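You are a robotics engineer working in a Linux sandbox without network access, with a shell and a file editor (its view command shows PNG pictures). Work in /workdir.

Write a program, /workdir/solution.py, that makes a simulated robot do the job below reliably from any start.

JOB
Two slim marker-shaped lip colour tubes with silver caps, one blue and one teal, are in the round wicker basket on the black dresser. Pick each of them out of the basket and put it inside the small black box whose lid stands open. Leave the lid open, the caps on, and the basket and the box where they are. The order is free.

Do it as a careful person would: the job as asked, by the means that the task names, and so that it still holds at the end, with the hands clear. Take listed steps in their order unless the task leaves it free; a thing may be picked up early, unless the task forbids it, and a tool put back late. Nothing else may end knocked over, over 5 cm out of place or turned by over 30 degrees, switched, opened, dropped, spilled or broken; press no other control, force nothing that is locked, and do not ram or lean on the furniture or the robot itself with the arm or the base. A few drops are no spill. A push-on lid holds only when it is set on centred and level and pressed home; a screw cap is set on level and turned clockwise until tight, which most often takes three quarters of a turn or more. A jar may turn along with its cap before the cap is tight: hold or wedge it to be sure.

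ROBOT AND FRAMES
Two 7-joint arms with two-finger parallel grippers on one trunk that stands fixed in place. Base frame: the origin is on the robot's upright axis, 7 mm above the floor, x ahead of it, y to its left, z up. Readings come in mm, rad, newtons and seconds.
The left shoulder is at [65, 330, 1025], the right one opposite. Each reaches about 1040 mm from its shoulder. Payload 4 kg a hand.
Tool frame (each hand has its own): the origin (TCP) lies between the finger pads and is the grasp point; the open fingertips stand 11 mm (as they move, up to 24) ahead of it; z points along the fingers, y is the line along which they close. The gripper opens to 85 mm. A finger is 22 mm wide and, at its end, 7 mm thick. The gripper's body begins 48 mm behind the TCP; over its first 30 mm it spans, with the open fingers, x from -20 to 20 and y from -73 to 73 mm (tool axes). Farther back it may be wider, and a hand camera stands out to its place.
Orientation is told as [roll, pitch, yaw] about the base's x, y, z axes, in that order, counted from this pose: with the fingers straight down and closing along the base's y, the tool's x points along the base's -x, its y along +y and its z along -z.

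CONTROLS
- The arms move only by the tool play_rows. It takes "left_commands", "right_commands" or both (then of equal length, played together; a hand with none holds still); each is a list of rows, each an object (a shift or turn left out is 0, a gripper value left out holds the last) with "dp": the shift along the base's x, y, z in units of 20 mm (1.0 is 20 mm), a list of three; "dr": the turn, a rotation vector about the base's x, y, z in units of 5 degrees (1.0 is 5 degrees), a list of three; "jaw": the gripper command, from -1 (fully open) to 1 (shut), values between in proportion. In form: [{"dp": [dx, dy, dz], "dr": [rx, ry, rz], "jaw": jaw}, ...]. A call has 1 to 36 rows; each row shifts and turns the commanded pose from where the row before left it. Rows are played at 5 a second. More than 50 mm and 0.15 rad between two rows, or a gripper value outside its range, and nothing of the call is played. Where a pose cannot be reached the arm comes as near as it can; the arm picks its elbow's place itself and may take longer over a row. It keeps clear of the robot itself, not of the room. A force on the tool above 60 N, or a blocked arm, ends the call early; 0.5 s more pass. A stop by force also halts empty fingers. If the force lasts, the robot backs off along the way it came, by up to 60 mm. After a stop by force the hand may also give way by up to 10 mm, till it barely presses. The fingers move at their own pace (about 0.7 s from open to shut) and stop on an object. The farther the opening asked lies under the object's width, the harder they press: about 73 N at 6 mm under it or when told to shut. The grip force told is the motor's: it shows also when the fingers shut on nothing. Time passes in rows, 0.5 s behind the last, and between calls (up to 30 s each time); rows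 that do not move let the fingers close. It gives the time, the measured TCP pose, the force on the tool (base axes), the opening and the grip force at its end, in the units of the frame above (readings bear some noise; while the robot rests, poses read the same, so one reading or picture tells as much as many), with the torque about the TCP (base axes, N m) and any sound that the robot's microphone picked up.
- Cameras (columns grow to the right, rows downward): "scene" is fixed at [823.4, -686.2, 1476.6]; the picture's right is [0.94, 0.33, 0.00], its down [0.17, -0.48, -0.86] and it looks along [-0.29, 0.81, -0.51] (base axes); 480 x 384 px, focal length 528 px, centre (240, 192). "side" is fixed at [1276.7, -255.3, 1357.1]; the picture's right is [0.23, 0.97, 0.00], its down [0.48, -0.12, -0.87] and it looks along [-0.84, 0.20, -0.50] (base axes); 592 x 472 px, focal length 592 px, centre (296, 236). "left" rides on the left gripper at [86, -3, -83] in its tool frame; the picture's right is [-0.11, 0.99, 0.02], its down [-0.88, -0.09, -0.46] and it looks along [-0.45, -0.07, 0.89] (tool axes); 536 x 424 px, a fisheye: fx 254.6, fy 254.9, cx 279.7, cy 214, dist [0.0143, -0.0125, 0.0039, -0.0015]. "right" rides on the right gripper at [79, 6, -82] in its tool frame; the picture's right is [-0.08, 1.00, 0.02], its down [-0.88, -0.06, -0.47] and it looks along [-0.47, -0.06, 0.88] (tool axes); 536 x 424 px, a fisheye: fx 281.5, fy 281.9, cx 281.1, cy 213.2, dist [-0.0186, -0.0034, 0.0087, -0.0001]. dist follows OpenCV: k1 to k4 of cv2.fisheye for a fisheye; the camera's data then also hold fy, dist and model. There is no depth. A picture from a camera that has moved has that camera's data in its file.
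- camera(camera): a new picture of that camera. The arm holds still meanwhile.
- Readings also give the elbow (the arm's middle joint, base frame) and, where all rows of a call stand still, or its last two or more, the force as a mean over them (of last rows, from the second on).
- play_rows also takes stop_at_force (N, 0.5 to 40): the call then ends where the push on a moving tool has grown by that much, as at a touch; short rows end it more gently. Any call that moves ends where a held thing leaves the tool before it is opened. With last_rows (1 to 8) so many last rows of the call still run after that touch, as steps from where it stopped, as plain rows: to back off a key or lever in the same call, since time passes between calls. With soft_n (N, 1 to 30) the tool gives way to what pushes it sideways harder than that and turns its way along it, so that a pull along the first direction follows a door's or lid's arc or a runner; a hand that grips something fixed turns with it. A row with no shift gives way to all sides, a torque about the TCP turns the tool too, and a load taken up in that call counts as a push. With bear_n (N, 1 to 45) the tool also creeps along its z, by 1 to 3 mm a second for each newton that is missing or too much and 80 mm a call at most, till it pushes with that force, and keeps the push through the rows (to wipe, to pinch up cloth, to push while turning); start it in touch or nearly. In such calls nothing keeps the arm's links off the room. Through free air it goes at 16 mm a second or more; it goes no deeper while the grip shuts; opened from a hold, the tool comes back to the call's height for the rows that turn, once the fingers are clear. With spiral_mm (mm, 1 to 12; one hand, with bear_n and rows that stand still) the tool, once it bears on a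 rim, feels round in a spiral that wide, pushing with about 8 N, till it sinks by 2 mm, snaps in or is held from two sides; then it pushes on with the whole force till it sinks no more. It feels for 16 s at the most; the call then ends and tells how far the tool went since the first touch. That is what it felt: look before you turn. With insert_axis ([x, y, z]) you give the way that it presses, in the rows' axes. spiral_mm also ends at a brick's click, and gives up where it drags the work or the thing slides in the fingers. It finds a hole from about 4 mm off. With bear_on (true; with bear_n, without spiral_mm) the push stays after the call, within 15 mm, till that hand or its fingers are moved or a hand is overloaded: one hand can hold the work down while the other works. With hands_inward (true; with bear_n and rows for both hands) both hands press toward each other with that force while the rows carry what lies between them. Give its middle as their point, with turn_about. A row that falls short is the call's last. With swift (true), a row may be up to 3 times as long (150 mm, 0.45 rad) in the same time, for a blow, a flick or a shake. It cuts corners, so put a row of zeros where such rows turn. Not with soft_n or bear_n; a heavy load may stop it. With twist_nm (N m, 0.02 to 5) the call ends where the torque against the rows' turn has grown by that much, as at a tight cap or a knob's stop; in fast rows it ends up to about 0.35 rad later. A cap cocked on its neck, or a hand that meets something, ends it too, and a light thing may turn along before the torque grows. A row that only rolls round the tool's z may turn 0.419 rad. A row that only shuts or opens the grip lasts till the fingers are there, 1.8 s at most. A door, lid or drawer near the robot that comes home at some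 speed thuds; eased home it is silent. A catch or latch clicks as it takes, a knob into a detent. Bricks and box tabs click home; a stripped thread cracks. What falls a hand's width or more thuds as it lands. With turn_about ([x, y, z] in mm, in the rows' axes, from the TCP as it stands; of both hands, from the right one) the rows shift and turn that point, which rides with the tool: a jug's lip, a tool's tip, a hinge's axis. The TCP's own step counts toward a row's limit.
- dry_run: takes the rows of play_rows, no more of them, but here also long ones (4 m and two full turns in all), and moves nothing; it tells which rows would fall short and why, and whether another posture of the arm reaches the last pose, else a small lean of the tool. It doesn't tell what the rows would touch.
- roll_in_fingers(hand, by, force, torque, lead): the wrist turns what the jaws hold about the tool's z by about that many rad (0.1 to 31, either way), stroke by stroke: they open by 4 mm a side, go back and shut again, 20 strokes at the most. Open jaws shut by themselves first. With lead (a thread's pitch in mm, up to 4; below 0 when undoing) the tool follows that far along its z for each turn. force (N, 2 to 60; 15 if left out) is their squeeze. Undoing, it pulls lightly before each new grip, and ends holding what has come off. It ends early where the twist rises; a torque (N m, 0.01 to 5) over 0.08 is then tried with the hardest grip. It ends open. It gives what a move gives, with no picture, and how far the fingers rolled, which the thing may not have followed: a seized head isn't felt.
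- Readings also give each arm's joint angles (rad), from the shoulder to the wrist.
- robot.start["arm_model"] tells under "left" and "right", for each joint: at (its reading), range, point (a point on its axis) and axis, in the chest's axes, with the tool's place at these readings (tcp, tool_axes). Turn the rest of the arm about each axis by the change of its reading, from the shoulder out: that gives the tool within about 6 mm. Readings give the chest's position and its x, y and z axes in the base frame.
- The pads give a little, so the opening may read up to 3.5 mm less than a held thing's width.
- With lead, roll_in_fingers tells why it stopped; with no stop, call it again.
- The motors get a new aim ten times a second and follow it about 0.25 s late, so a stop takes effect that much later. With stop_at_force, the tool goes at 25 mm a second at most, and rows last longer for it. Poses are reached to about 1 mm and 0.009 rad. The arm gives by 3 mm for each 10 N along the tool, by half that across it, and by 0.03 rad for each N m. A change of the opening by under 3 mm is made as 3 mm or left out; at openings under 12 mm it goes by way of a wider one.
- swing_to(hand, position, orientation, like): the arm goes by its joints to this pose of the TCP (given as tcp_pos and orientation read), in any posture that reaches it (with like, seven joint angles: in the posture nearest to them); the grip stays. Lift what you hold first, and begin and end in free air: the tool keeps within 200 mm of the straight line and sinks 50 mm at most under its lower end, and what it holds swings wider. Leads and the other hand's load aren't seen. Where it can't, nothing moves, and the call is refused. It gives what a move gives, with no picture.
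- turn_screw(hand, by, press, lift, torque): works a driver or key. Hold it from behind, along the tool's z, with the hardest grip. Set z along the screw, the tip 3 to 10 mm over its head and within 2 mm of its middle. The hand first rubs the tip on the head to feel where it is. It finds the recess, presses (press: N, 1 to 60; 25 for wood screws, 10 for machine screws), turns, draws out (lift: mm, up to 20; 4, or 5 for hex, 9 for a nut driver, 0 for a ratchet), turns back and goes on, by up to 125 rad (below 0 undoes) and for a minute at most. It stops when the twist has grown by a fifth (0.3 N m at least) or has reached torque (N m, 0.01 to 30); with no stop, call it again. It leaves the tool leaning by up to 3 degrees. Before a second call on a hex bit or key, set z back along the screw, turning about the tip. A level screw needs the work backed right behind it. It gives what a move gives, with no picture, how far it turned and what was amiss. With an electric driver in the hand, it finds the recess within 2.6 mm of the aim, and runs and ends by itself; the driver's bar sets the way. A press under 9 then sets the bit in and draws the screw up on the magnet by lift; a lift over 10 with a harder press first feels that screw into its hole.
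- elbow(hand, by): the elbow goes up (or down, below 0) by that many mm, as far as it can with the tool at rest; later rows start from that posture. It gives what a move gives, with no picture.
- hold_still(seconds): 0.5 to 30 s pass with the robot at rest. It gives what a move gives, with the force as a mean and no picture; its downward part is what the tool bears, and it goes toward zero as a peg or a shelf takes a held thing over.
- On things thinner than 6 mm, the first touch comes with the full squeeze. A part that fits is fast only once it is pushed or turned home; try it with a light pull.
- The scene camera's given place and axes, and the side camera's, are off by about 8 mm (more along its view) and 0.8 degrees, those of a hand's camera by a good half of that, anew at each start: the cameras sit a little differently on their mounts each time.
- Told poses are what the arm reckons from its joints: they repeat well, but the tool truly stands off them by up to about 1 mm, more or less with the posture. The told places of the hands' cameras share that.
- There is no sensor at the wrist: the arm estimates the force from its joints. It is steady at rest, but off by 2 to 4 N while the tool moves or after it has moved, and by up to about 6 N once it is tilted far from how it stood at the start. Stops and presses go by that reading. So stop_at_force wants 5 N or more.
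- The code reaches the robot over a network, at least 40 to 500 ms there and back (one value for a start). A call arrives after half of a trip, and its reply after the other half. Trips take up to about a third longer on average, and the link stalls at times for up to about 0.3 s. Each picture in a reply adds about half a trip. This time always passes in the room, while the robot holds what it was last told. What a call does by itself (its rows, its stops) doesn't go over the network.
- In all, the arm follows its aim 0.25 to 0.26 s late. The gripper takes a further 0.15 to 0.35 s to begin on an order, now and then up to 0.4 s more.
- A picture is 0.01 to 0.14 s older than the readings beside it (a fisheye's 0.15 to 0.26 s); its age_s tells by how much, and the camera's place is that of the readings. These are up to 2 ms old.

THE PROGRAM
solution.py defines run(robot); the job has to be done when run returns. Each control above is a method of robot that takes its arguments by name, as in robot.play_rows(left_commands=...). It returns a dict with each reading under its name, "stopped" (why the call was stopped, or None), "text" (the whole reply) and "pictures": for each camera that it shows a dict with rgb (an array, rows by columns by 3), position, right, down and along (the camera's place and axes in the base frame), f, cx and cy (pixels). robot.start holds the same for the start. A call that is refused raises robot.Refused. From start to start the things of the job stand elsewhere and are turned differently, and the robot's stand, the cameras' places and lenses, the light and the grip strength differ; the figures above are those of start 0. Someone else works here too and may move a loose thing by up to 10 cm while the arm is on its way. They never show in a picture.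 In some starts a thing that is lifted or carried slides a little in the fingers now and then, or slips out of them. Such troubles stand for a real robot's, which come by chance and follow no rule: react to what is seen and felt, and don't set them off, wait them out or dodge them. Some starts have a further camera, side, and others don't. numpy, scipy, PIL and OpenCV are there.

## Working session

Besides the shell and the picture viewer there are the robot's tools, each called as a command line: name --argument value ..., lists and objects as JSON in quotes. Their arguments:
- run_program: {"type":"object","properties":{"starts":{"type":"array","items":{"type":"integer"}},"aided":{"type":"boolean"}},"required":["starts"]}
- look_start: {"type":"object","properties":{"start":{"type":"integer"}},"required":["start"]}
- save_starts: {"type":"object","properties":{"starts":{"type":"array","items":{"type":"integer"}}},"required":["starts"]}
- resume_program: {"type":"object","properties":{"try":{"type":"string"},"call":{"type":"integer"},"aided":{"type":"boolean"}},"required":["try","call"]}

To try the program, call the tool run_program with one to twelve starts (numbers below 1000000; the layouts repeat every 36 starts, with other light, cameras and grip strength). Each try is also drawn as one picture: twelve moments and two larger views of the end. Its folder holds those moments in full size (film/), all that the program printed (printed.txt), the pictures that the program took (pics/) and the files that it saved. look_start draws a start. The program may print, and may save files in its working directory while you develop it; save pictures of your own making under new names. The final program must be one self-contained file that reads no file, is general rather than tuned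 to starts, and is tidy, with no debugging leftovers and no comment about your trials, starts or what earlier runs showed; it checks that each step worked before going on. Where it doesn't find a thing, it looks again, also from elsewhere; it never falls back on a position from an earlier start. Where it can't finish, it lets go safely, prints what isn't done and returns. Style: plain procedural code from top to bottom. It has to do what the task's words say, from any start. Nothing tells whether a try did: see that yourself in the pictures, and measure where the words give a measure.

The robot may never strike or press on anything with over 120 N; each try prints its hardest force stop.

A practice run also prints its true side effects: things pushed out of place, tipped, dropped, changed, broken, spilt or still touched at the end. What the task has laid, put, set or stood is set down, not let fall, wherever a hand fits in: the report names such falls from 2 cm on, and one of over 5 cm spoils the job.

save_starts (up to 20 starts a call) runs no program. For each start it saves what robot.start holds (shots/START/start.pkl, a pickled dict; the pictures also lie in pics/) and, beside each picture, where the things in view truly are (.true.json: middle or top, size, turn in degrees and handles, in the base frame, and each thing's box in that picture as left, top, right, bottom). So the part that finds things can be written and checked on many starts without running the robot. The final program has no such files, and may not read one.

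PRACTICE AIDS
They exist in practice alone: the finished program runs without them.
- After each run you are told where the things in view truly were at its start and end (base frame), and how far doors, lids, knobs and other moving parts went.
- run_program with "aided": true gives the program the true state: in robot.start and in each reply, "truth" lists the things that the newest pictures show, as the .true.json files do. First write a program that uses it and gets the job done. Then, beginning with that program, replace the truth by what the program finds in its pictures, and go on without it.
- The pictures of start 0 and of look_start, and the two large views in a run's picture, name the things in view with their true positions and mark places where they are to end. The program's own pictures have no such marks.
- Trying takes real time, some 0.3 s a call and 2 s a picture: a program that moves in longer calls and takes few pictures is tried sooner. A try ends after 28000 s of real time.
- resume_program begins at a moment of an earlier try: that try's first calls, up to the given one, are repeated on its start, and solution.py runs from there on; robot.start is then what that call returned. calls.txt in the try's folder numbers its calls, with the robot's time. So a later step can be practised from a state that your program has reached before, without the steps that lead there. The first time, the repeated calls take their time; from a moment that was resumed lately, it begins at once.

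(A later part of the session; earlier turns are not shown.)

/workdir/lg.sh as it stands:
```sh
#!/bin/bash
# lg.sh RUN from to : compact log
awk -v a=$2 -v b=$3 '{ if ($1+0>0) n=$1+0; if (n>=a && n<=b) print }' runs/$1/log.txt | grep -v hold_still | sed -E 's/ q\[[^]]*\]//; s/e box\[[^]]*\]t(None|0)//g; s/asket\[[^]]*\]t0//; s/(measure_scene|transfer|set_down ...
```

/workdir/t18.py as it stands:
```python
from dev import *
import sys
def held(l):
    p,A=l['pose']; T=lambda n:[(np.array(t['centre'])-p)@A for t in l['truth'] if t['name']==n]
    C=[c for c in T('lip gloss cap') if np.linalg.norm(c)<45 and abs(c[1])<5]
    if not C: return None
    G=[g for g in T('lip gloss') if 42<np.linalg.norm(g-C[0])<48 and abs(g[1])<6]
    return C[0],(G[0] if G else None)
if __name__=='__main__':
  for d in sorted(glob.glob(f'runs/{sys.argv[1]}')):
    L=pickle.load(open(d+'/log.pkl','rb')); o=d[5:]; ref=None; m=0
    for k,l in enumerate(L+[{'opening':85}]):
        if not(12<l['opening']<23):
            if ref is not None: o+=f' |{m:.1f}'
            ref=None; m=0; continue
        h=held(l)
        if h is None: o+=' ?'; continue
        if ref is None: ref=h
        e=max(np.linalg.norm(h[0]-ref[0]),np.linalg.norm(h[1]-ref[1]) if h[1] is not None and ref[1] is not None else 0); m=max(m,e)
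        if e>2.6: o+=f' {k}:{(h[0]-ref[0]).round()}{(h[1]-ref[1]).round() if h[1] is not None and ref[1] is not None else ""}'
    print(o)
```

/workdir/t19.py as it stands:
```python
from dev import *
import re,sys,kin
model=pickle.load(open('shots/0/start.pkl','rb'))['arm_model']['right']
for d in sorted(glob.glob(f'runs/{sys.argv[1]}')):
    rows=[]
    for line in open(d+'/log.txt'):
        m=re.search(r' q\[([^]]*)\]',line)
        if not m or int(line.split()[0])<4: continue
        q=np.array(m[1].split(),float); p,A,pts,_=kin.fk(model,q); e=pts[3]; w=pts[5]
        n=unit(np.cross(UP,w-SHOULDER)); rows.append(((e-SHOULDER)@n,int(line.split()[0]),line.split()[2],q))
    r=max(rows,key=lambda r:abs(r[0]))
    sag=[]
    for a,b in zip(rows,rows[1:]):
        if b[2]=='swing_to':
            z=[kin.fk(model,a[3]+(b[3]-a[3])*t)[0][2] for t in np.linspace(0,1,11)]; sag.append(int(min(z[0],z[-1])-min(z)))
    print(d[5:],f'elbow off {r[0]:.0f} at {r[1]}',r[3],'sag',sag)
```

run_program --starts '[117,118,119,120,121,122,123,124,125,126,127,128]' --aided true

```text
start 117: the program ran to its end; ended at 234 s after 130 calls; force stops 0; side effects: none; picture: runs/010_start117/film.png
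truly, at the start (base frame, mm): lip gloss middle [654.0, 106.0, 912.0], turned -51.0 degrees; bangle box top [797.0, -54.0, 875.0], turned -29.0 degrees; lip gloss middle [685.0, 67.0, 912.0], turned -51.0 degrees; pedestal fan head middle [552.0, 340.0, 1178.0], turned to 0.2 degrees (shut 0.0, open -22.0); pedestal fan blades middle [553.0, 346.0, 1179.0], turned to -0.0 degrees (shut 0.0, open 360.0); lip gloss cap middle [654.0, 106.0, 956.0], turned -51.0 degrees; pedestal fan neck middle [561.0, 476.0, 1060.0], turned to 0.0 degrees (shut 0.0, open -75.0); lip gloss cap middle [685.0, 67.0, 956.0], turned -51.0 degrees; wicker basket middle [670.0, 86.0, 919.0], turned -51.0 degrees; pedestal fan speed switch middle [533.0, 446.0, 891.0], slid to 0.0 (shut 0.0, open 60.0)
truly, at the end (base frame, mm): lip gloss middle [818.0, -66.0, 911.0], turned -67.0 degrees; bangle box top [797.0, -54.0, 875.0], turned -29.0 degrees; lip gloss middle [767.0, -57.0, 911.0], turned -48.0 degrees; lip gloss cap middle [767.0, -57.0, 955.0], turned -48.0 degrees; lip gloss cap middle [818.0, -66.0, 955.0], turned -67.0 degrees; bangle box lid middle [832.0, 10.0, 964.0], turned to 106.8 degrees (shut 0.0, open 110.0); bangle box middle [797.0, -54.0, 898.0], turned -29.0 degrees; face wash tube middle [928.0, -36.0, 964.0], turned 0.0 degrees; talc bottle cap middle [975.0, -108.0, 992.0], turned -56.0 degrees; talc bottle middle [975.0, -108.0, 932.0], turned -56.0 degrees; face wash tube cap middle [928.0, -36.0, 881.0], turned 0.0 degrees; wicker basket middle [670.0, 86.0, 919.0], turned -51.0 degrees; hair serum bottle cap middle [1001.0, 41.0, 1043.0], turned -65.0 degrees; body lotion bottle cap middle [1037.0, -26.0, 984.0], turned -53.0 degrees; cold cream jar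 lid middle [990.0, -233.0, 924.0], turned -44.0 degrees; hair serum bottle middle [1001.0, 41.0, 957.0], turned -65.0 degrees
truly, parts that move: pedestal fan head turns from 0 (shut) to -22 (open) degrees: 0.2 at the start, 0.2 to 0.2 on the way, 0.2 at the end; pedestal fan blades turns from 0 (shut) to 360 (open) degrees: -0 at the start, -0 to -0 on the way, -0 at the end; pedestal fan neck turns from 0 (shut) to -75 (open) degrees: 0 at the start, 0 to 0 on the way, 0 at the end; pedestal fan speed switch slides from 0 (shut) to 60 (open) mm: 0 at the start, 0 to 0 on the way, 0 at the end; bangle box lid turns from 0 (shut) to 110 (open) degrees: 106.7 at the start, 106.7 to 106.8 on the way, 106.8 at the end; body mist pump slides from 0 (shut) to 5 (open) mm: -0 at the start, -0 to -0 on the way, -0 at the end
Done: both tubes are inside the box.

start 118: the program ran to its end; ended at 260 s after 130 calls; force stops 0; side effects: none; picture: runs/010_start118/film.png
truly, at the start (base frame, mm): lip gloss middle [676.0, 67.0, 903.0], turned -38.0 degrees; bangle box top [799.0, -114.0, 866.0], turned -79.0 degrees; lip gloss middle [715.0, 36.0, 903.0], turned -38.0 degrees; pedestal fan head middle [538.0, 296.0, 1169.0], turned to 0.2 degrees (shut 0.0, open -22.0); pedestal fan blades middle [539.0, 302.0, 1171.0], turned to -0.0 degrees (shut 0.0, open 360.0); pedestal fan neck middle [541.0, 432.0, 1052.0], turned to 0.0 degrees (shut 0.0, open -75.0); lip gloss cap middle [676.0, 67.0, 948.0], turned -38.0 degrees; lip gloss cap middle [715.0, 36.0, 948.0], turned -38.0 degrees; pedestal fan speed switch middle [514.0, 401.0, 883.0], slid to 0.0 (shut 0.0, open 60.0); wicker basket middle [695.0, 51.0, 910.0], turned -38.0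 degrees
truly, at the end (base frame, mm): lip gloss middle [820.0, -134.0, 902.0], turned -58.0 degrees; bangle box top [799.0, -114.0, 866.0], turned -79.0 degrees; lip gloss middle [780.0, -94.0, 902.0], turned -40.0 degrees; lip gloss cap middle [820.0, -134.0, 947.0], turned -58.0 degrees; lip gloss cap middle [780.0, -94.0, 947.0], turned -40.0 degrees; bangle box lid middle [871.0, -100.0, 956.0], turned to 106.5 degrees (shut 0.0, open 110.0); bangle box middle [799.0, -114.0, 890.0], turned -79.0 degrees; talc bottle cap middle [984.0, -130.0, 983.0], turned -54.0 degrees; make-up pouch middle [877.0, 33.0, 938.0]; face wash tube middle [965.0, -37.0, 955.0], turned -39.0 degrees; talc bottle middle [984.0, -130.0, 924.0], turned -54.0 degrees; wicker basket middle [695.0, 51.0, 910.0], turned -38.0 degrees; cold cream jar lid middle [1005.0, -253.0, 915.0], turned -42.0 degrees; hair serum bottle cap middle [1003.0, 13.0, 1034.0], turned -65.0 degrees; cold cream jar middle [1005.0, -253.0, 890.0], turned -42.0 degrees; body lotion bottle cap middle [1041.0, -45.0, 976.0], turned -50.0 degrees
truly, parts that move: pedestal fan head turns from 0 (shut) to -22 (open) degrees: 0.2 at the start, 0.2 to 0.2 on the way, 0.2 at the end; pedestal fan blades turns from 0 (shut) to 360 (open) degrees: -0 at the start, -0 to -0 on the way, -0 at the end; pedestal fan neck turns from 0 (shut) to -75 (open) degrees: 0 at the start, 0 to 0 on the way, 0 at the end; pedestal fan speed switch slides from 0 (shut) to 60 (open) mm: 0 at the start, 0 to 0 on the way, 0 at the end; bangle box lid turns from 0 (shut) to 110 (open) degrees: 106.4 at the start, 106.4 to 106.5 on the way, 106.5 at the end; body mist pump slides from 0 (shut) to 5 (open) mm: -0 at the start, -0 to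 -0 on the way, -0 at the end
Done: both tubes are inside the box.

start 119: the program ran to its end; ended at 312 s after 173 calls; force stops 0; side effects: none; picture: runs/010_start119/film.png
truly, at the start (base frame, mm): lip gloss middle [633.0, 133.0, 917.0], turned -63.0 degrees; bangle box top [837.0, -61.0, 880.0], turned 20.0 degrees; lip gloss middle [656.0, 89.0, 917.0], turned -63.0 degrees; pedestal fan head middle [504.0, 366.0, 1183.0], turned to 0.2 degrees (shut 0.0, open -22.0); pedestal fan blades middle [504.0, 371.0, 1184.0], turned to -0.0 degrees (shut 0.0, open 360.0); lip gloss cap middle [633.0, 133.0, 961.0], turned -63.0 degrees; pedestal fan neck middle [502.0, 502.0, 1066.0], turned to 0.0 degrees (shut 0.0, open -75.0); lip gloss cap middle [656.0, 89.0, 961.0], turned -63.0 degrees; wicker basket middle [644.0, 111.0, 924.0], turned -63.0 degrees; pedestal fan speed switch middle [477.0, 470.0, 896.0], slid to 0.0 (shut 0.0, open 60.0)
truly, at the end (base frame, mm): lip gloss middle [816.0, -69.0, 916.0], turned -81.0 degrees; bangle box top [837.0, -61.0, 880.0], turned 20.0 degrees; lip gloss middle [866.0, -68.0, 916.0], turned -117.0 degrees; lip gloss cap middle [816.0, -69.0, 960.0], turned -81.0 degrees; lip gloss cap middle [866.0, -68.0, 960.0], turned -117.0 degrees; bangle box lid middle [812.0, 6.0, 970.0], turned to 105.4 degrees (shut 0.0, open 110.0); talc bottle cap middle [962.0, -47.0, 997.0], turned -52.0 degrees; bangle box middle [837.0, -61.0, 903.0], turned 20.0 degrees; face wash tube middle [899.0, 42.0, 969.0], turned 18.0 degrees; talc bottle middle [962.0, -47.0, 937.0], turned -52.0 degrees; cold cream jar lid middle [987.0, -170.0, 929.0], turned -40.0 degrees; hair serum bottle cap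 middle [940.0, 106.0, 1048.0], turned -81.0 degrees; cold cream jar middle [987.0, -170.0, 904.0], turned -40.0 degrees; face wash tube cap middle [899.0, 42.0, 886.0], turned 18.0 degrees; perfume bottle cap middle [1054.0, -68.0, 996.0], turned -44.0 degrees; body lotion bottle cap middle [1017.0, 40.0, 989.0], turned -49.0 degrees
truly, parts that move: pedestal fan head turns from 0 (shut) to -22 (open) degrees: 0.2 at the start, 0.2 to 0.2 on the way, 0.2 at the end; pedestal fan blades turns from 0 (shut) to 360 (open) degrees: -0 at the start, -0 to -0 on the way, -0 at the end; pedestal fan neck turns from 0 (shut) to -75 (open) degrees: 0 at the start, 0 to 0 on the way, 0 at the end; pedestal fan speed switch slides from 0 (shut) to 60 (open) mm: 0 at the start, 0 to 0 on the way, 0 at the end; pedestal fan swing knob slides from 0 (shut) to 12 (open) mm: -0 at the start, -0 to -0 on the way, -0 at the end; bangle box lid turns from 0 (shut) to 110 (open) degrees: 105.4 at the start, 105.4 to 105.4 on the way, 105.4 at the end; body mist pump slides from 0 (shut) to 5 (open) mm: -0 at the start, -0 to -0 on the way, -0 at the end
Moving the blue tube failed: stopped in row 5 (right hand): the held thing left the tool; the commanded pose is now the measured one
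Done: both tubes are inside the box.

start 120: the program ran to its end; ended at 238 s after 129 calls; force stops 0; side effects: none; picture: runs/010_start120/film.png
truly, at the start (base frame, mm): lip gloss middle [660.0, 26.0, 915.0], turned -31.0 degrees; bangle box top [815.0, -105.0, 878.0], turned -139.0 degrees; lip gloss middle [703.0, 1.0, 915.0], turned -31.0 degrees; pedestal fan head middle [567.0, 267.0, 1181.0], turned to 0.2 degrees (shut 0.0, open -22.0); pedestal fan blades middle [568.0, 273.0, 1182.0], turned to -0.0 degrees (shut 0.0, open 360.0); lip gloss cap middle [660.0, 26.0, 960.0], turned -31.0 degrees; lip gloss cap middle [703.0, 1.0, 960.0], turned -31.0 degrees; pedestal fan neck middle [577.0, 403.0, 1064.0], turned to 0.0 degrees (shut 0.0, open -75.0); wicker basket middle [681.0, 13.0, 922.0], turned -31.0 degrees; pedestal fan speed switch middle [549.0, 373.0, 894.0], slid to 0.0 (shut 0.0, open 60.0)
truly, at the end (base frame, mm): lip gloss middle [834.0, -92.0, 914.0], turned -37.0 degrees; bangle box top [815.0, -105.0, 878.0], turned -139.0 degrees; lip gloss middle [787.0, -111.0, 914.0], turned -25.0 degrees; lip gloss cap middle [787.0, -111.0, 959.0], turned -25.0 degrees; bangle box lid middle [860.0, -157.0, 970.0], turned to 99.3 degrees (shut 0.0, open 110.0); lip gloss cap middle [834.0, -92.0, 959.0], turned -37.0 degrees; bangle box middle [815.0, -105.0, 902.0], turned -139.0 degrees; face wash tube middle [928.0, -97.0, 967.0], turned -44.0 degrees; talc bottle cap middle [990.0, -181.0, 995.0], turned -57.0 degrees; wicker basket middle [681.0, 13.0, 922.0], turned -31.0 degrees; face wash tube cap middle [928.0, -97.0, 884.0], turned -44.0 degrees; talc bottle middle [990.0, -181.0, 935.0],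 turned -57.0 degrees; hair serum bottle cap middle [999.0, -16.0, 1046.0], turned -38.0 degrees; make-up pouch middle [880.0, 57.0, 949.0]; hair serum bottle middle [999.0, -16.0, 961.0], turned -38.0 degrees; body lotion bottle cap middle [1052.0, -100.0, 988.0], turned -53.0 degrees
truly, parts that move: pedestal fan head turns from 0 (shut) to -22 (open) degrees: 0.2 at the start, 0.2 to 0.2 on the way, 0.2 at the end; pedestal fan blades turns from 0 (shut) to 360 (open) degrees: -0 at the start, -0 to -0 on the way, -0 at the end; pedestal fan neck turns from 0 (shut) to -75 (open) degrees: 0 at the start, 0 to 0 on the way, 0 at the end; pedestal fan speed switch slides from 0 (shut) to 60 (open) mm: 0 at the start, 0 to 0 on the way, 0 at the end; pedestal fan swing knob slides from 0 (shut) to 12 (open) mm: -0 at the start, -0 to -0 on the way, -0 at the end; bangle box lid turns from 0 (shut) to 110 (open) degrees: 99.3 at the start, 99.3 to 99.3 on the way, 99.3 at the end; body mist pump slides from 0 (shut) to 5 (open) mm: -0 at the start, -0 to -0 on the way, -0 at the end
Done: both tubes are inside the box.

start 121: the program ran to its end; ended at 264 s after 135 calls; force stops 0; side effects: none; picture: runs/010_start121/film.png
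truly, at the start (base frame, mm): lip gloss middle [655.0, 203.0, 911.0], turned -55.0 degrees; lip gloss middle [684.0, 162.0, 911.0], turned -55.0 degrees; pedestal fan head middle [501.0, 435.0, 1177.0], turned to 0.2 degrees (shut 0.0, open -22.0); pedestal fan blades middle [501.0, 441.0, 1179.0], turned to -0.0 degrees (shut 0.0, open 360.0); lip gloss cap middle [655.0, 203.0, 956.0], turned -55.0 degrees; lip gloss cap middle [684.0, 162.0, 956.0], turned -55.0 degrees; wicker basket middle [670.0, 183.0, 918.0], turned -55.0 degrees; pedestal fan neck middle [490.0, 571.0, 1060.0], turned to 0.0 degrees (shut 0.0, open -75.0); pedestal fan speed switch middle [466.0, 537.0, 891.0], slid to 0.0 (shut 0.0, open 60.0)
truly, at the end (base frame, mm): lip gloss middle [801.0, 50.0, 910.0], turned -113.0 degrees; bangle box top [822.0, 48.0, 874.0], turned -5.0 degrees; lip gloss middle [848.0, 46.0, 910.0], turned -114.0 degrees; lip gloss cap middle [801.0, 50.0, 955.0], turned -113.0 degrees; lip gloss cap middle [848.0, 46.0, 955.0], turned -114.0 degrees; bangle box lid middle [828.0, 123.0, 962.0], turned to 110.0 degrees (shut 0.0, open 110.0); bangle box middle [822.0, 48.0, 898.0], turned -5.0 degrees; talc bottle cap middle [987.0, 56.0, 991.0], turned -48.0 degrees; face wash tube middle [941.0, 130.0, 963.0], turned -36.0 degrees; talc bottle middle [987.0, 56.0, 932.0], turned -48.0 degrees; hair serum bottle cap middle [946.0, 194.0, 1042.0], turned -12.0 degrees; cold cream jar lid middle [1021.0, -65.0, 923.0], turned -36.0 degrees; wicker basket middle [670.0, 183.0, 918.0], turned -55.0 degrees; face wash tube cap middle [941.0, 130.0, 881.0], turned -36.0 degrees; hair serum bottle middle [946.0, 195.0, 957.0], turned -12.0 degrees; cold cream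 jar middle [1021.0, -65.0, 898.0], turned -36.0 degrees
truly, parts that move: pedestal fan head turns from 0 (shut) to -22 (open) degrees: 0.2 at the start, 0.2 to 0.2 on the way, 0.2 at the end; pedestal fan blades turns from 0 (shut) to 360 (open) degrees: -0 at the start, -0 to -0 on the way, -0 at the end; pedestal fan neck turns from 0 (shut) to -75 (open) degrees: 0 at the start, 0 to 0 on the way, 0 at the end; pedestal fan speed switch slides from 0 (shut) to 60 (open) mm: 0 at the start, 0 to 0 on the way, 0 at the end; bangle box lid turns from 0 (shut) to 110 (open) degrees: 110 at the start, 110 to 110 on the way, 110 at the end; body mist pump slides from 0 (shut) to 5 (open) mm: -0 at the start, -0 to -0 on the way, -0 at the end
Done: both tubes are inside the box.

start 122: the program ran to its end; ended at 360 s after 171 calls; force stops 0; side effects: none; picture: runs/010_start122/film.png
truly, at the start (base frame, mm): lip gloss middle [682.0, 126.0, 917.0], turned -48.0 degrees; bangle box top [885.0, -6.0, 880.0], turned -137.0 degrees; lip gloss middle [716.0, 88.0, 917.0], turned -48.0 degrees; pedestal fan head middle [563.0, 349.0, 1183.0], turned to 0.2 degrees (shut 0.0, open -22.0); pedestal fan blades middle [564.0, 355.0, 1185.0], turned to -0.0 degrees (shut 0.0, open 360.0); lip gloss cap middle [682.0, 126.0, 962.0], turned -48.0 degrees; lip gloss cap middle [716.0, 88.0, 962.0], turned -48.0 degrees; wicker basket middle [699.0, 107.0, 924.0], turned -48.0 degrees; pedestal fan neck middle [564.0, 485.0, 1066.0], turned to 0.0 degrees (shut 0.0, open -75.0)
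truly, at the end (base frame, mm): 
truly, parts that move: pedestal fan head turns from 0 (shut) to -22 (open) degrees: 0.2 at the start, 0.2 to 0.2 on the way, 0.2 at the end; pedestal fan blades turns from 0 (shut) to 360 (open) degrees: -0 at the start, -0 to -0 on the way, -0 at the end; pedestal fan neck turns from 0 (shut) to -75 (open) degrees: 0 at the start, 0 to 0 on the way, 0 at the end; bangle box lid turns from 0 (shut) to 110 (open) degrees: 108 at the start, 108 to 108 on the way, 108 at the end
Moving the teal tube failed: stopped in row 7 (right hand): the held thing left the tool; the commanded pose is now the measured one
Done: both tubes are inside the box.

start 123: the program ran to its end; ended at 267 s after 130 calls; force stops 0; side effects: none; picture: runs/010_start123/film.png
truly, at the start (base frame, mm): lip gloss middle [673.0, 103.0, 901.0], turned -52.0 degrees; bangle box top [821.0, -47.0, 864.0], turned -61.0 degrees; lip gloss middle [704.0, 64.0, 901.0], turned -52.0 degrees; pedestal fan head middle [540.0, 352.0, 1167.0], turned to 0.2 degrees (shut 0.0, open -22.0); pedestal fan blades middle [541.0, 358.0, 1169.0], turned to -0.0 degrees (shut 0.0, open 360.0); lip gloss cap middle [673.0, 103.0, 946.0], turned -52.0 degrees; lip gloss cap middle [704.0, 64.0, 946.0], turned -52.0 degrees; pedestal fan neck middle [542.0, 488.0, 1050.0], turned to 0.0 degrees (shut 0.0, open -75.0); wicker basket middle [689.0, 83.0, 908.0], turned -52.0 degrees
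truly, at the end (base frame, mm): 
truly, parts that move: pedestal fan head turns from 0 (shut) to -22 (open) degrees: 0.2 at the start, 0.2 to 0.2 on the way, 0.2 at the end; pedestal fan blades turns from 0 (shut) to 360 (open) degrees: -0 at the start, -0 to -0 on the way, -0 at the end; pedestal fan neck turns from 0 (shut) to -75 (open) degrees: 0 at the start, 0 to 0 on the way, 0 at the end; bangle box lid turns from 0 (shut) to 110 (open) degrees: 102 at the start, 102 to 102 on the way, 102 at the end; body mist pump slides from 0 (shut) to 5 (open) mm: -0 at the start, -0 to -0 on the way, -0 at the end
Done: both tubes are inside the box.

start 124: the program ran to its end; ended at 233 s after 127 calls; force stops 0; side effects: none; picture: runs/010_start124/film.png
truly, at the start (base frame, mm): 
truly, at the end (base frame, mm): 
Done: both tubes are inside the box.

start 125: the program ran to its end; ended at 234 s after 129 calls; force stops 0; side effects: none; picture: runs/010_start125/film.png
truly, at the start (base frame, mm): lip gloss middle [646.0, 132.0, 909.0], turned -38.0 degrees; bangle box top [835.0, -21.0, 872.0], turned -134.0 degrees; lip gloss middle [685.0, 101.0, 909.0], turned -38.0 degrees; pedestal fan head middle [523.0, 367.0, 1175.0], turned to 0.2 degrees (shut 0.0, open -22.0); pedestal fan blades middle [524.0, 373.0, 1177.0], turned to -0.0 degrees (shut 0.0, open 360.0); pedestal fan neck middle [520.0, 503.0, 1058.0], turned to 0.0 degrees (shut 0.0, open -75.0); lip gloss cap middle [646.0, 132.0, 954.0], turned -38.0 degrees; lip gloss cap middle [685.0, 101.0, 954.0], turned -38.0 degrees
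truly, at the end (base frame, mm): lip gloss middle [851.0, -5.0, 908.0], turned -45.0 degrees; bangle box top [835.0, -21.0, 872.0], turned -134.0 degrees; lip gloss middle [818.0, -40.0, 908.0], turned -28.0 degrees; lip gloss cap middle [818.0, -40.0, 953.0], turned -28.0 degrees; bangle box lid middle [888.0, -72.0, 961.0], turned to 107.3 degrees (shut 0.0, open 110.0); lip gloss cap middle [851.0, -5.0, 953.0], turned -45.0 degrees; bangle box middle [835.0, -21.0, 896.0], turned -134.0 degrees; talc bottle cap middle [987.0, -39.0, 989.0], turned -51.0 degrees; face wash tube middle [964.0, 52.0, 961.0], turned -37.0 degrees; talc bottle middle [987.0, -39.0, 930.0], turned -51.0 degrees; hair serum bottle cap middle [973.0, 117.0, 1040.0], turned -59.0 degrees; cold cream jar lid middle [1014.0, -162.0, 921.0], turned -39.0 degrees; body lotion bottle cap middle [1041.0, 48.0, 982.0], turned -48.0 degrees; face wash tube cap middle [964.0, 52.0, 879.0], turned -37.0 degrees; hair serum bottle middle [973.0, 117.0, 955.0], turned -59.0 degrees; wicker basket middle [666.0, 116.0, 916.0], turned -38.0 degrees
truly, parts that move: pedestal fan head turns from 0 (shut) to -22 (open) degrees: 0.2 at the start, 0.2 to 0.2 on the way, 0.2 at the end; pedestal fan blades turns from 0 (shut) to 360 (open) degrees: -0 at the start, -0 to -0 on the way, -0 at the end; pedestal fan neck turns from 0 (shut) to -75 (open) degrees: 0 at the start, 0 to 0 on the way, 0 at the end; bangle box lid turns from 0 (shut) to 110 (open) degrees: 107.2 at the start, 107.2 to 107.3 on the way, 107.3 at the end; body mist pump slides from 0 (shut) to 5 (open) mm: -0 at the start, -0 to -0 on the way, -0 at the end; pedestal fan speed switch slides from 0 (shut) to 60 (open) mm: 0 at the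 start, 0 to 0 on the way, 0 at the end
Done: both tubes are inside the box.

start 126: the program ran to its end; ended at 236 s after 131 calls; force stops 0; side effects: none; picture: runs/010_start126/film.png
truly, at the start (base frame, mm): lip gloss middle [607.0, 194.0, 905.0], turned -42.0 degrees; bangle box top [870.0, -29.0, 868.0], turned -101.0 degrees; lip gloss middle [644.0, 161.0, 905.0], turned -42.0 degrees; pedestal fan head middle [477.0, 410.0, 1171.0], turned to 0.2 degrees (shut 0.0, open -22.0); pedestal fan blades middle [477.0, 416.0, 1172.0], turned to -0.0 degrees (shut 0.0, open 360.0); pedestal fan neck middle [464.0, 545.0, 1053.0], turned to 0.0 degrees (shut 0.0, open -75.0); lip gloss cap middle [607.0, 194.0, 949.0], turned -42.0 degrees; lip gloss cap middle [644.0, 161.0, 949.0], turned -42.0 degrees
truly, at the end (base frame, mm): lip gloss middle [875.0, -7.0, 904.0], turned -57.0 degrees; bangle box top [870.0, -29.0, 868.0], turned -101.0 degrees; lip gloss middle [850.0, -51.0, 904.0], turned -51.0 degrees; lip gloss cap middle [850.0, -51.0, 948.0], turned -51.0 degrees; lip gloss cap middle [875.0, -7.0, 948.0], turned -57.0 degrees; bangle box lid middle [936.0, -43.0, 961.0], turned to 97.6 degrees (shut 0.0, open 110.0); bangle box middle [870.0, -29.0, 891.0], turned -101.0 degrees; talc bottle cap middle [970.0, 40.0, 985.0], turned -47.0 degrees; cold cream jar lid middle [1006.0, -81.0, 917.0], turned -35.0 degrees; talc bottle middle [970.0, 40.0, 925.0], turned -47.0 degrees; face wash tube middle [920.0, 114.0, 957.0], turned -43.0 degrees; cold cream jar middle [1006.0, -81.0, 892.0], turned -35.0 degrees; lashes box middle [1004.0, -183.0, 894.0], turned -22.0 degrees; perfume bottle cap middle [1064.0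, 27.0, 984.0], turned -39.0 degrees; perfume bottle cap middle [1095.0, -18.0, 979.0], turned -38.0 degrees; hair spray can cap middle [1119.0, -109.0, 1009.0], turned -41.0 degrees
truly, parts that move: pedestal fan head turns from 0 (shut) to -22 (open) degrees: 0.2 at the start, 0.2 to 0.2 on the way, 0.2 at the end; pedestal fan blades turns from 0 (shut) to 360 (open) degrees: -0 at the start, -0 to -0 on the way, -0 at the end; pedestal fan neck turns from 0 (shut) to -75 (open) degrees: 0 at the start, 0 to 0 on the way, 0 at the end; bangle box lid turns from 0 (shut) to 110 (open) degrees: 97.6 at the start, 97.6 to 97.6 on the way, 97.6 at the end; body mist pump slides from 0 (shut) to 5 (open) mm: -0 at the start, -0 to -0 on the way, -0 at the end; pedestal fan speed switch slides from 0 (shut) to 60 (open) mm: 0 at the start, 0 to 0 on the way, 0 at the end
Done: both tubes are inside the box.

start 127: the program ran to its end; ended at 233 s after 133 calls; force stops 0; side effects: none; picture: runs/010_start127/film.png
truly, at the start (base frame, mm): lip gloss middle [621.0, 208.0, 908.0], turned -50.0 degrees; bangle box top [813.0, 153.0, 871.0], turned -121.0 degrees; lip gloss middle [653.0, 169.0, 908.0], turned -50.0 degrees; pedestal fan head middle [468.0, 437.0, 1173.0], turned to 0.2 degrees (shut 0.0, open -22.0); pedestal fan blades middle [468.0, 443.0, 1175.0], turned to -0.0 degrees (shut 0.0, open 360.0); pedestal fan neck middle [453.0, 573.0, 1056.0], turned to 0.0 degrees (shut 0.0, open -75.0); lip gloss cap middle [621.0, 208.0, 952.0], turned -50.0 degrees; pedestal fan swing knob middle [465.0, 598.0, 1280.0], slid to -0.0 (shut 0.0, open 12.0); pedestal fan speed switch middle [431.0, 538.0, 887.0], slid to 0.0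 (shut 0.0, open 60.0); lip gloss cap middle [653.0, 169.0, 952.0], turned -50.0 degrees; wicker basket middle [637.0, 188.0, 914.0], turned -50.0 degrees
truly, at the end (base frame, mm): lip gloss middle [800.0, 133.0, 907.0], turned -89.0 degrees; bangle box top [813.0, 153.0, 871.0], turned -121.0 degrees; lip gloss middle [811.0, 181.0, 907.0], turned -60.0 degrees; lip gloss cap middle [800.0, 133.0, 951.0], turned -89.0 degrees; bangle box lid middle [877.0, 115.0, 958.0], turned to 110.0 degrees (shut 0.0, open 110.0); lip gloss cap middle [811.0, 181.0, 951.0], turned -60.0 degrees; talc bottle cap middle [966.0, 74.0, 988.0], turned -46.0 degrees; bangle box middle [813.0, 153.0, 894.0], turned -121.0 degrees; face wash tube middle [935.0, 163.0, 959.0], turned -32.0 degrees; hair serum bottle cap middle [948.0, 223.0, 1038.0], turned -45.0 degrees; make-up pouch middle [829.0, 262.0, 942.0]; talc bottle middle [966.0, 74.0, 928.0], turned -46.0 degrees; wicker basket middle [637.0, 188.0, 914.0], turned -50.0 degrees; hair serum bottle middle [948.0, 223.0, 953.0], turned -45.0 degrees; body lotion bottle cap middle [1012.0, 166.0, 980.0], turned -43.0 degrees; face wash tube cap middle [935.0, 163.0, 877.0], turned -32.0 degrees
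truly, parts that move: pedestal fan head turns from 0 (shut) to -22 (open) degrees: 0.2 at the start, 0.2 to 0.2 on the way, 0.2 at the end; pedestal fan blades turns from 0 (shut) to 360 (open) degrees: -0 at the start, -0 to -0 on the way, -0 at the end; pedestal fan neck turns from 0 (shut) to -75 (open) degrees: 0 at the start, 0 to 0 on the way, 0 at the end; pedestal fan swing knob slides from 0 (shut) to 12 (open) mm: -0 at the start, -0 to -0 on the way, -0 at the end; pedestal fan speed switch slides from 0 (shut) to 60 (open) mm: 0 at the start, 0 to 0 on the way, 0 at the end; bangle box lid turns from 0 (shut) to 110 (open) degrees: 110 at the start, 110 to 110 on the way, 110 at the end; body mist pump slides from 0 (shut) to 5 (open) mm: -0 at the start, -0 to -0 on the way, -0 at the end
Done: both tubes are inside the box.

start 128: the program ran to its end; ended at 288 s after 134 calls; force stops 0; side effects: none; picture: runs/010_start128/film.png
truly, at the start (base frame, mm): lip gloss middle [628.0, 88.0, 914.0], turned -69.0 degrees; bangle box top [754.0, -89.0, 877.0], turned -131.0 degrees; lip gloss middle [646.0, 41.0, 914.0], turned -69.0 degrees; pedestal fan head middle [512.0, 328.0, 1180.0], turned to 0.2 degrees (shut 0.0, open -22.0); pedestal fan blades middle [513.0, 334.0, 1182.0], turned to -0.0 degrees (shut 0.0, open 360.0); lip gloss cap middle [628.0, 88.0, 959.0], turned -69.0 degrees; pedestal fan neck middle [522.0, 463.0, 1063.0], turned to 0.0 degrees (shut 0.0, open -75.0); lip gloss cap middle [646.0, 41.0, 959.0], turned -69.0 degrees; wicker basket middle [637.0, 65.0, 921.0], turned -69.0 degrees
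truly, at the end (base frame, mm): lip gloss middle [725.0, -98.0, 913.0], turned -93.0 degrees; bangle box top [754.0, -89.0, 877.0], turned -131.0 degrees; lip gloss middle [770.0, -72.0, 913.0], turned -139.0 degrees; lip gloss cap middle [725.0, -98.0, 958.0], turned -93.0 degrees; bangle box lid middle [806.0, -133.0, 970.0], turned to 99.6 degrees (shut 0.0, open 110.0); lip gloss cap middle [770.0, -72.0, 958.0], turned -139.0 degrees; bangle box middle [754.0, -89.0, 901.0], turned -131.0 degrees; talc bottle cap middle [935.0, -121.0, 994.0], turned -57.0 degrees; face wash tube middle [908.0, -37.0, 966.0], turned -39.0 degrees; talc bottle middle [935.0, -121.0, 935.0], turned -57.0 degrees; wicker basket middle [637.0, 65.0, 921.0], turned -69.0 degrees; make-up pouch middle [815.0, 96.0, 949.0]; hair serum bottle cap middle [954.0, 29.0, 1045.0], turned -36.0 degrees; face wash tube cap middle [908.0, -37.0, 884.0], turned -39.0 degrees; cold cream jar lid middle [950.0, -246.0, 926.0], turned -45.0 degrees; body lotion bottle cap middle [997.0, -39.0, 987.0], turned -53.0 degrees
truly, parts that move: pedestal fan head turns from 0 (shut) to -22 (open) degrees: 0.2 at the start, 0.2 to 0.2 on the way, 0.2 at the end; pedestal fan blades turns from 0 (shut) to 360 (open) degrees: -0 at the start, -0 to -0 on the way, -0 at the end; pedestal fan neck turns from 0 (shut) to -75 (open) degrees: 0 at the start, 0 to 0 on the way, 0 at the end; pedestal fan swing knob slides from 0 (shut) to 12 (open) mm: -0 at the start, -0 to -0 on the way, -0 at the end; bangle box lid turns from 0 (shut) to 110 (open) degrees: 99.5 at the start, 99.5 to 99.6 on the way, 99.6 at the end; body mist pump slides from 0 (shut) to 5 (open) mm: -0 at the start, -0 to -0 on the way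, -0 at the end; pedestal fan speed switch slides from 0 (shut) to 60 (open) mm: 0 at the start, 0 to 0 on the way, 0 at the end
Done: both tubes are inside the box.
```

```bash
cd /workdir; python3 rep.py 010 2>&1 | cut -c1-200; python3 t18.py 'runs/010*' 2>&1 | tail -14 | cut -c1-200;  python3 t19.py 'runs/010*' 2>&1 | tail -14 | cut -c1-200; grep -n "left the tool" runs/010_*/log.txt | cut -c1-190
```

```text
117(9) box[ 0.4 -1.1 -1.2 0.8] 0.69 tube[ 0.8 -0.5 -2.4] 1.98  | ok
118(10) box[-1.7 -2.5 -3.3 -0.6] 0.86 tube[-1.4 -3.1 -2.8] 1.89  | ok
119(11) noblue@26 box[-0.6 -0.9 -1. 0.4] 0.79 tube[-0.9 -1.1 -1.2] 1.87 left the tool | blue: stopped in row 5 (right hand): the held thing left the tool; the commanded pose is now the measured one; o
120(12) box[ 0.9 -3.1 1.3 0.4] 0.74 tube[ 0.2 -1.4 -0.6] 1.85  | ok
121(13) box[ 1. -1.5 -1.2 0.3] 0.82 tube[-0.7 -0.9 -1.6] 1.95  | ok
122(14) noteal@26 nofollow@36 boxNone 0.00 tubeNone 1.60 left the tool | teal: stopped in row 7 (right hand): the held thing left the tool; the commanded pose is now the measured one; ok
123(15) boxNone 0.00 tubeNone 1.85  | ok
124(16) boxNone 0.00 tubeNone 1.74  | ok
125(17) box[-0.3 -0.4 0.9 0.3] 0.72 tube[-0.4 1.2 1.5] 1.96  | ok
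126(18) box[ 2.4 -4.2 0.3 -0.4] 0.46 tube[ 1.9 -0.9 2.4] 1.93  | ok
127(19) box[-0.7 -0.7 0.4 0.4] 0.75 tube[ 0.6 0.5 -2.8] 1.89  | ok
128(20) box[ 0.9 -1.4 0.4 0.6] 0.64 tube[ 1.3 -0.8 2.3] 1.90  | ok
runs/010_start119/log.txt:138:113 206s play_rows transfer/set_down/carry_to/move/glide [628.3 128.5 1057.8]<az60 t36> o15.1 g0.1 F[2.50 0.60 0.70] q[0.55 0.65 -0.03 1.09 -0.34 0.86 0.64] sto
runs/010_start122/log.txt:134:109 220s play_rows transfer/set_down/carry_to/move/glide [709.6 86.4 1101.4]<az12 t39> o14.4 g0.0 F[1.80 0.10 0.00] q[0.68 0.73 -0.02 0.84 0.37 0.99 -0.59] stop
```

```bash
cd /workdir && grep -E "fit_box" runs/010_start126/log.txt | cut -c1-150; echo; ./lg.sh 010_start122 105 175 | grep -vE "swing" | cut -c1-170; cat t24.py; cat t18.py | head -30; cat t19.py | head -20
```

```text
   = fit_box  {pose=[869.6 -31.9 874.7 258.3] lid=97.0 score=0.65 lids=[0.49 1.46]} (0.5s)
   = fit_box  {pose=[870.3 -32.1 864.3 258.7] lid=99.5 score=0.46 lids=[0.44 1.40]} (1.1s)
   = fit_box  {pose=[872.4 -33.2 864.3 259.4] lid=99.0 score=0.60 lids=[0.31 1.50]} (0.2s)
   = fit_box  {pose=[871.0 -31.2 864.3 258.6] lid=100.0 score=0.57 lids=[0.45 1.42]} (0.4s)
   = fit_box  {pose=[872.3 -33.2 864.3 258.8] lid=99.0 score=0.51 lids=[0.32 1.50]} (0.1s)
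   = fit_box  {pose=[870.8 -31.3 864.3 258.6] lid=100.0 score=0.50 lids=[0.44 1.43]} (0.2s)

105 PIC#22 pick 
 = follow_tube teal {foot=[715.7 87.5 881.0] axis=[0.00 0.00 1.00] score=0.68} (0.0s)
106 215s pick/move/glide [709.7 86.1 970.4]<az12 t39> o39.9 g0.1 F[1.60 -0.30 1.30] 
107 PIC#23 pick 
 = follow_tube teal {foot=[716.0 87.8 881.0] axis=[0.00 0.00 1.00] score=0.50} (0.0s)
108 218s pick/set_opening [709.6 86.3 970.6]<az12 t39> o17.1 g20.3 F[1.70 0.10 1.00] 
 = best_place teal [0 [861.9 -26.8 970.7] <az28 t39>] (0.0s)
109 220s carry_to/move/glide [709.6 86.4 1101.4]<az12 t39> o14.4 g0.0 F[1.80 0.10 0.00] stopped in row 7 (hand): the held thing left the tool; the commanded pose is now t
110 222s rise/set_opening [709.6 86.5 1101.4]<az12 t39> o85.1 g0.1 F[1.90 0.10 0.00] 
113 PIC#24 photograph 
118 PIC#25 photograph 
 = fit_box {pose=[884.6 -7.6 877.1 223.0] lid=107.0 score=0.65 lids=[0.41 1.32]} (0.2s)
 = follow_tube blue {foot=[901.2 8.9 881.1] axis=[-0.00 0.00 1.00] score=0.98} (0.1s)
 = fit_tube teal None (4.2s)
122 PIC#26 photograph 
126 PIC#27 photograph 
132 PIC#28 photograph 
 = fit_basket [699.3 106.9 877.1] (0.0s)
 = fit_tube teal {foot=[702.6 48.7 891.0] axis=[-0.37 0.93 0.00] score=1.80} (6.1s)
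 = fit_tube teal {foot=[702.6 48.7 891.0] axis=[-0.37 0.93 0.00] score=1.80} (6.1s)
 = best_place teal [2 [876.1 -28.5 957.2] <az-2 t74>] (1.4s)
 = plan_grasp teal [{foot=[-73.2 0.00 7.0] axis=[0.99 0.00 0.16] slant=99.0 cost=0.35} 29.0 [673.3 113.7 909.0] <az65 t13>] (1.9s)
139 296s pick/set_opening [661.6 98.0 1081.1]<az54 t20> o28.9 g0.1 F[0.90 -0.20 -0.90] 
140 302s pick/move/glide [667.3 102.3 962.6]<az66 t14> o28.9 g0.1 F[1.70 0.20 0.20] 
141 PIC#29 pick 
 = follow_tube teal {foot=[702.8 50.2 891.0] axis=[-0.37 0.93 0.00] score=1.00} (0.0s)
142 306s pick/move/glide [673.6 115.4 915.2]<az64 t13> o28.9 g0.0 F[0.60 1.10 0.00] 
143 PIC#30 pick 
 = follow_tube teal {foot=[697.1 49.7 891.0] axis=[-0.37 0.93 0.00] score=0.77} (0.0s)
144 309s pick/glide [673.7 115.1 909.2]<az66 t13> o28.9 g0.3 F[0.80 0.80 1.80] stopped in row 8 (hand): the force on the tool changed by as much as was asked; the 
145 310s pick/glide [673.9 115.1 912.6]<az66 t13> o28.9 g0.1 F[0.90 1.00 -0.70] 
146 312s pick/set_opening [673.9 115.0 912.4]<az66 t13> o16.7 g20.5 F[1.00 0.90 -0.60] 
 = best_place teal [0 [876.3 -26.8 955.1] <az-14 t59>] (0.0s)
147 315s carry_to/move/glide [671.1 113.5 1081.8]<az51 t22> o16.7 g19.6 F[0.70 1.00 0.10] 
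152 PIC#31 remeasure_box 
 = fit_box {pose=[884.3 -7.7 877.1 222.7] lid=104.5 score=0.83 lids=[0.50 1.41]} (0.1s)
 = remeasure_box False (1.6s)
153 327s carry_to/move/glide [876.4 -26.6 1081.9]<az-14 t59> o16.7 g20.2 F[2.40 0.90 0.40] 
154 PIC#32 photograph 
 = box_seems_moved False (0.0s)
155 329s carry_to/move/glide [876.1 -26.9 1028.9]<az-14 t59> o16.7 g20.4 F[1.70 0.20 0.40] 
156 PIC#33 photograph 
 = box_seems_moved False (0.0s)
157 334s lower/glide [875.9 -26.7 968.4]<az-14 t59> o16.7 g19.6 F[1.50 0.40 1.20] 
158 337s lower/glide [877.0 -27.6 952.1]<az-14 t59> o16.7 g20.1 F[0.90 -0.30 1.30] stopped in row 11 (hand): the force on the tool changed by as much as was asked; the
159 338s set_opening [877.0 -27.6 952.2]<az-14 t59> o29.3 g0.1 F[1.00 -0.10 1.10] 
160 340s rise/glide [876.6 -28.1 997.4]<az-14 t59> o29.3 g0.1 F[2.60 -1.40 -0.40] 
161 342s rise/glide [876.9 -27.4 1082.0]<az-14 t59> o29.3 g0.1 F[3.0 0.00 1.00] 
162 344s rise/set_opening [876.9 -27.5 1081.6]<az-14 t59> o85.1 g0.1 F[3.1 0.00 1.10] 
166 PIC#34 photograph 
171 PIC#35 photograph 
 = fit_box {pose=[884.9 -7.6 877.1 222.8] lid=107.0 score=0.62 lids=[0.43 1.36]} (0.2s)
 = follow_tube blue {foot=[900.8 11.6 881.1] axis=[-0.00 0.00 1.00] score=0.96} (0.1s)
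 = follow_tube teal None (0.1s)
 = fit_tube teal {foot=[832.4 -13.0 890.2] axis=[1.00 0.09 0.00] score=1.60} (4.2s)
 = fit_tube teal {foot=[832.4 -13.0 890.2] axis=[1.00 0.09 0.00] score=1.60} (4.2s)
from dev import *
import sys
L,R,c=run_data(sys.argv[1]); tile([bgr(mk(L[int(k)],c)) for k in sys.argv[2:]],3,scale=.85)
from dev import *
import sys
def held(l):
    p,A=l['pose']; T=lambda n:[(np.array(t['centre'])-p)@A for t in l['truth'] if t['name']==n]
    C=[c for c in T('lip gloss cap') if np.linalg.norm(c)<45 and abs(c[1])<5]
    if not C: return None
    G=[g for g in T('lip gloss') if 42<np.linalg.norm(g-C[0])<48 and abs(g[1])<6]
    return C[0],(G[0] if G else None)
if __name__=='__main__':
  for d in sorted(glob.glob(f'runs/{sys.argv[1]}')):
    L=pickle.load(open(d+'/log.pkl','rb')); o=d[5:]; ref=None; m=0
    for k,l in enumerate(L+[{'opening':85}]):
        if not(12<l['opening']<23):
            if ref is not None: o+=f' |{m:.1f}'
            ref=None; m=0; continue
        h=held(l)
        if h is None: o+=' ?'; continue
        if ref is None: ref=h
        e=max(np.linalg.norm(h[0]-ref[0]),np.linalg.norm(h[1]-ref[1]) if h[1] is not None and ref[1] is not None else 0); m=max(m,e)
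        if e>2.6: o+=f' {k}:{(h[0]-ref[0]).round()}{(h[1]-ref[1]).round() if h[1] is not None and ref[1] is not None else ""}'
    print(o)
from dev import *
import re,sys,kin
model=pickle.load(open('shots/0/start.pkl','rb'))['arm_model']['right']
for d in sorted(glob.glob(f'runs/{sys.argv[1]}')):
    rows=[]
    for line in open(d+'/log.txt'):
        m=re.search(r' q\[([^]]*)\]',line)
        if not m or int(line.split()[0])<4: continue
        q=np.array(m[1].split(),float); p,A,pts,_=kin.fk(model,q); e=pts[3]; w=pts[5]
        n=unit(np.cross(UP,w-SHOULDER)); rows.append(((e-SHOULDER)@n,int(line.split()[0]),line.split()[2],q))
    r=max(rows,key=lambda r:abs(r[0]))
    sag=[]
    for a,b in zip(rows,rows[1:]):
        if b[2]=='swing_to':
            z=[kin.fk(model,a[3]+(b[3]-a[3])*t)[0][2] for t in np.linspace(0,1,11)]; sag.append(int(min(z[0],z[-1])-min(z)))
    print(d[5:],f'elbow off {r[0]:.0f} at {r[1]}',r[3],'sag',sag)
```

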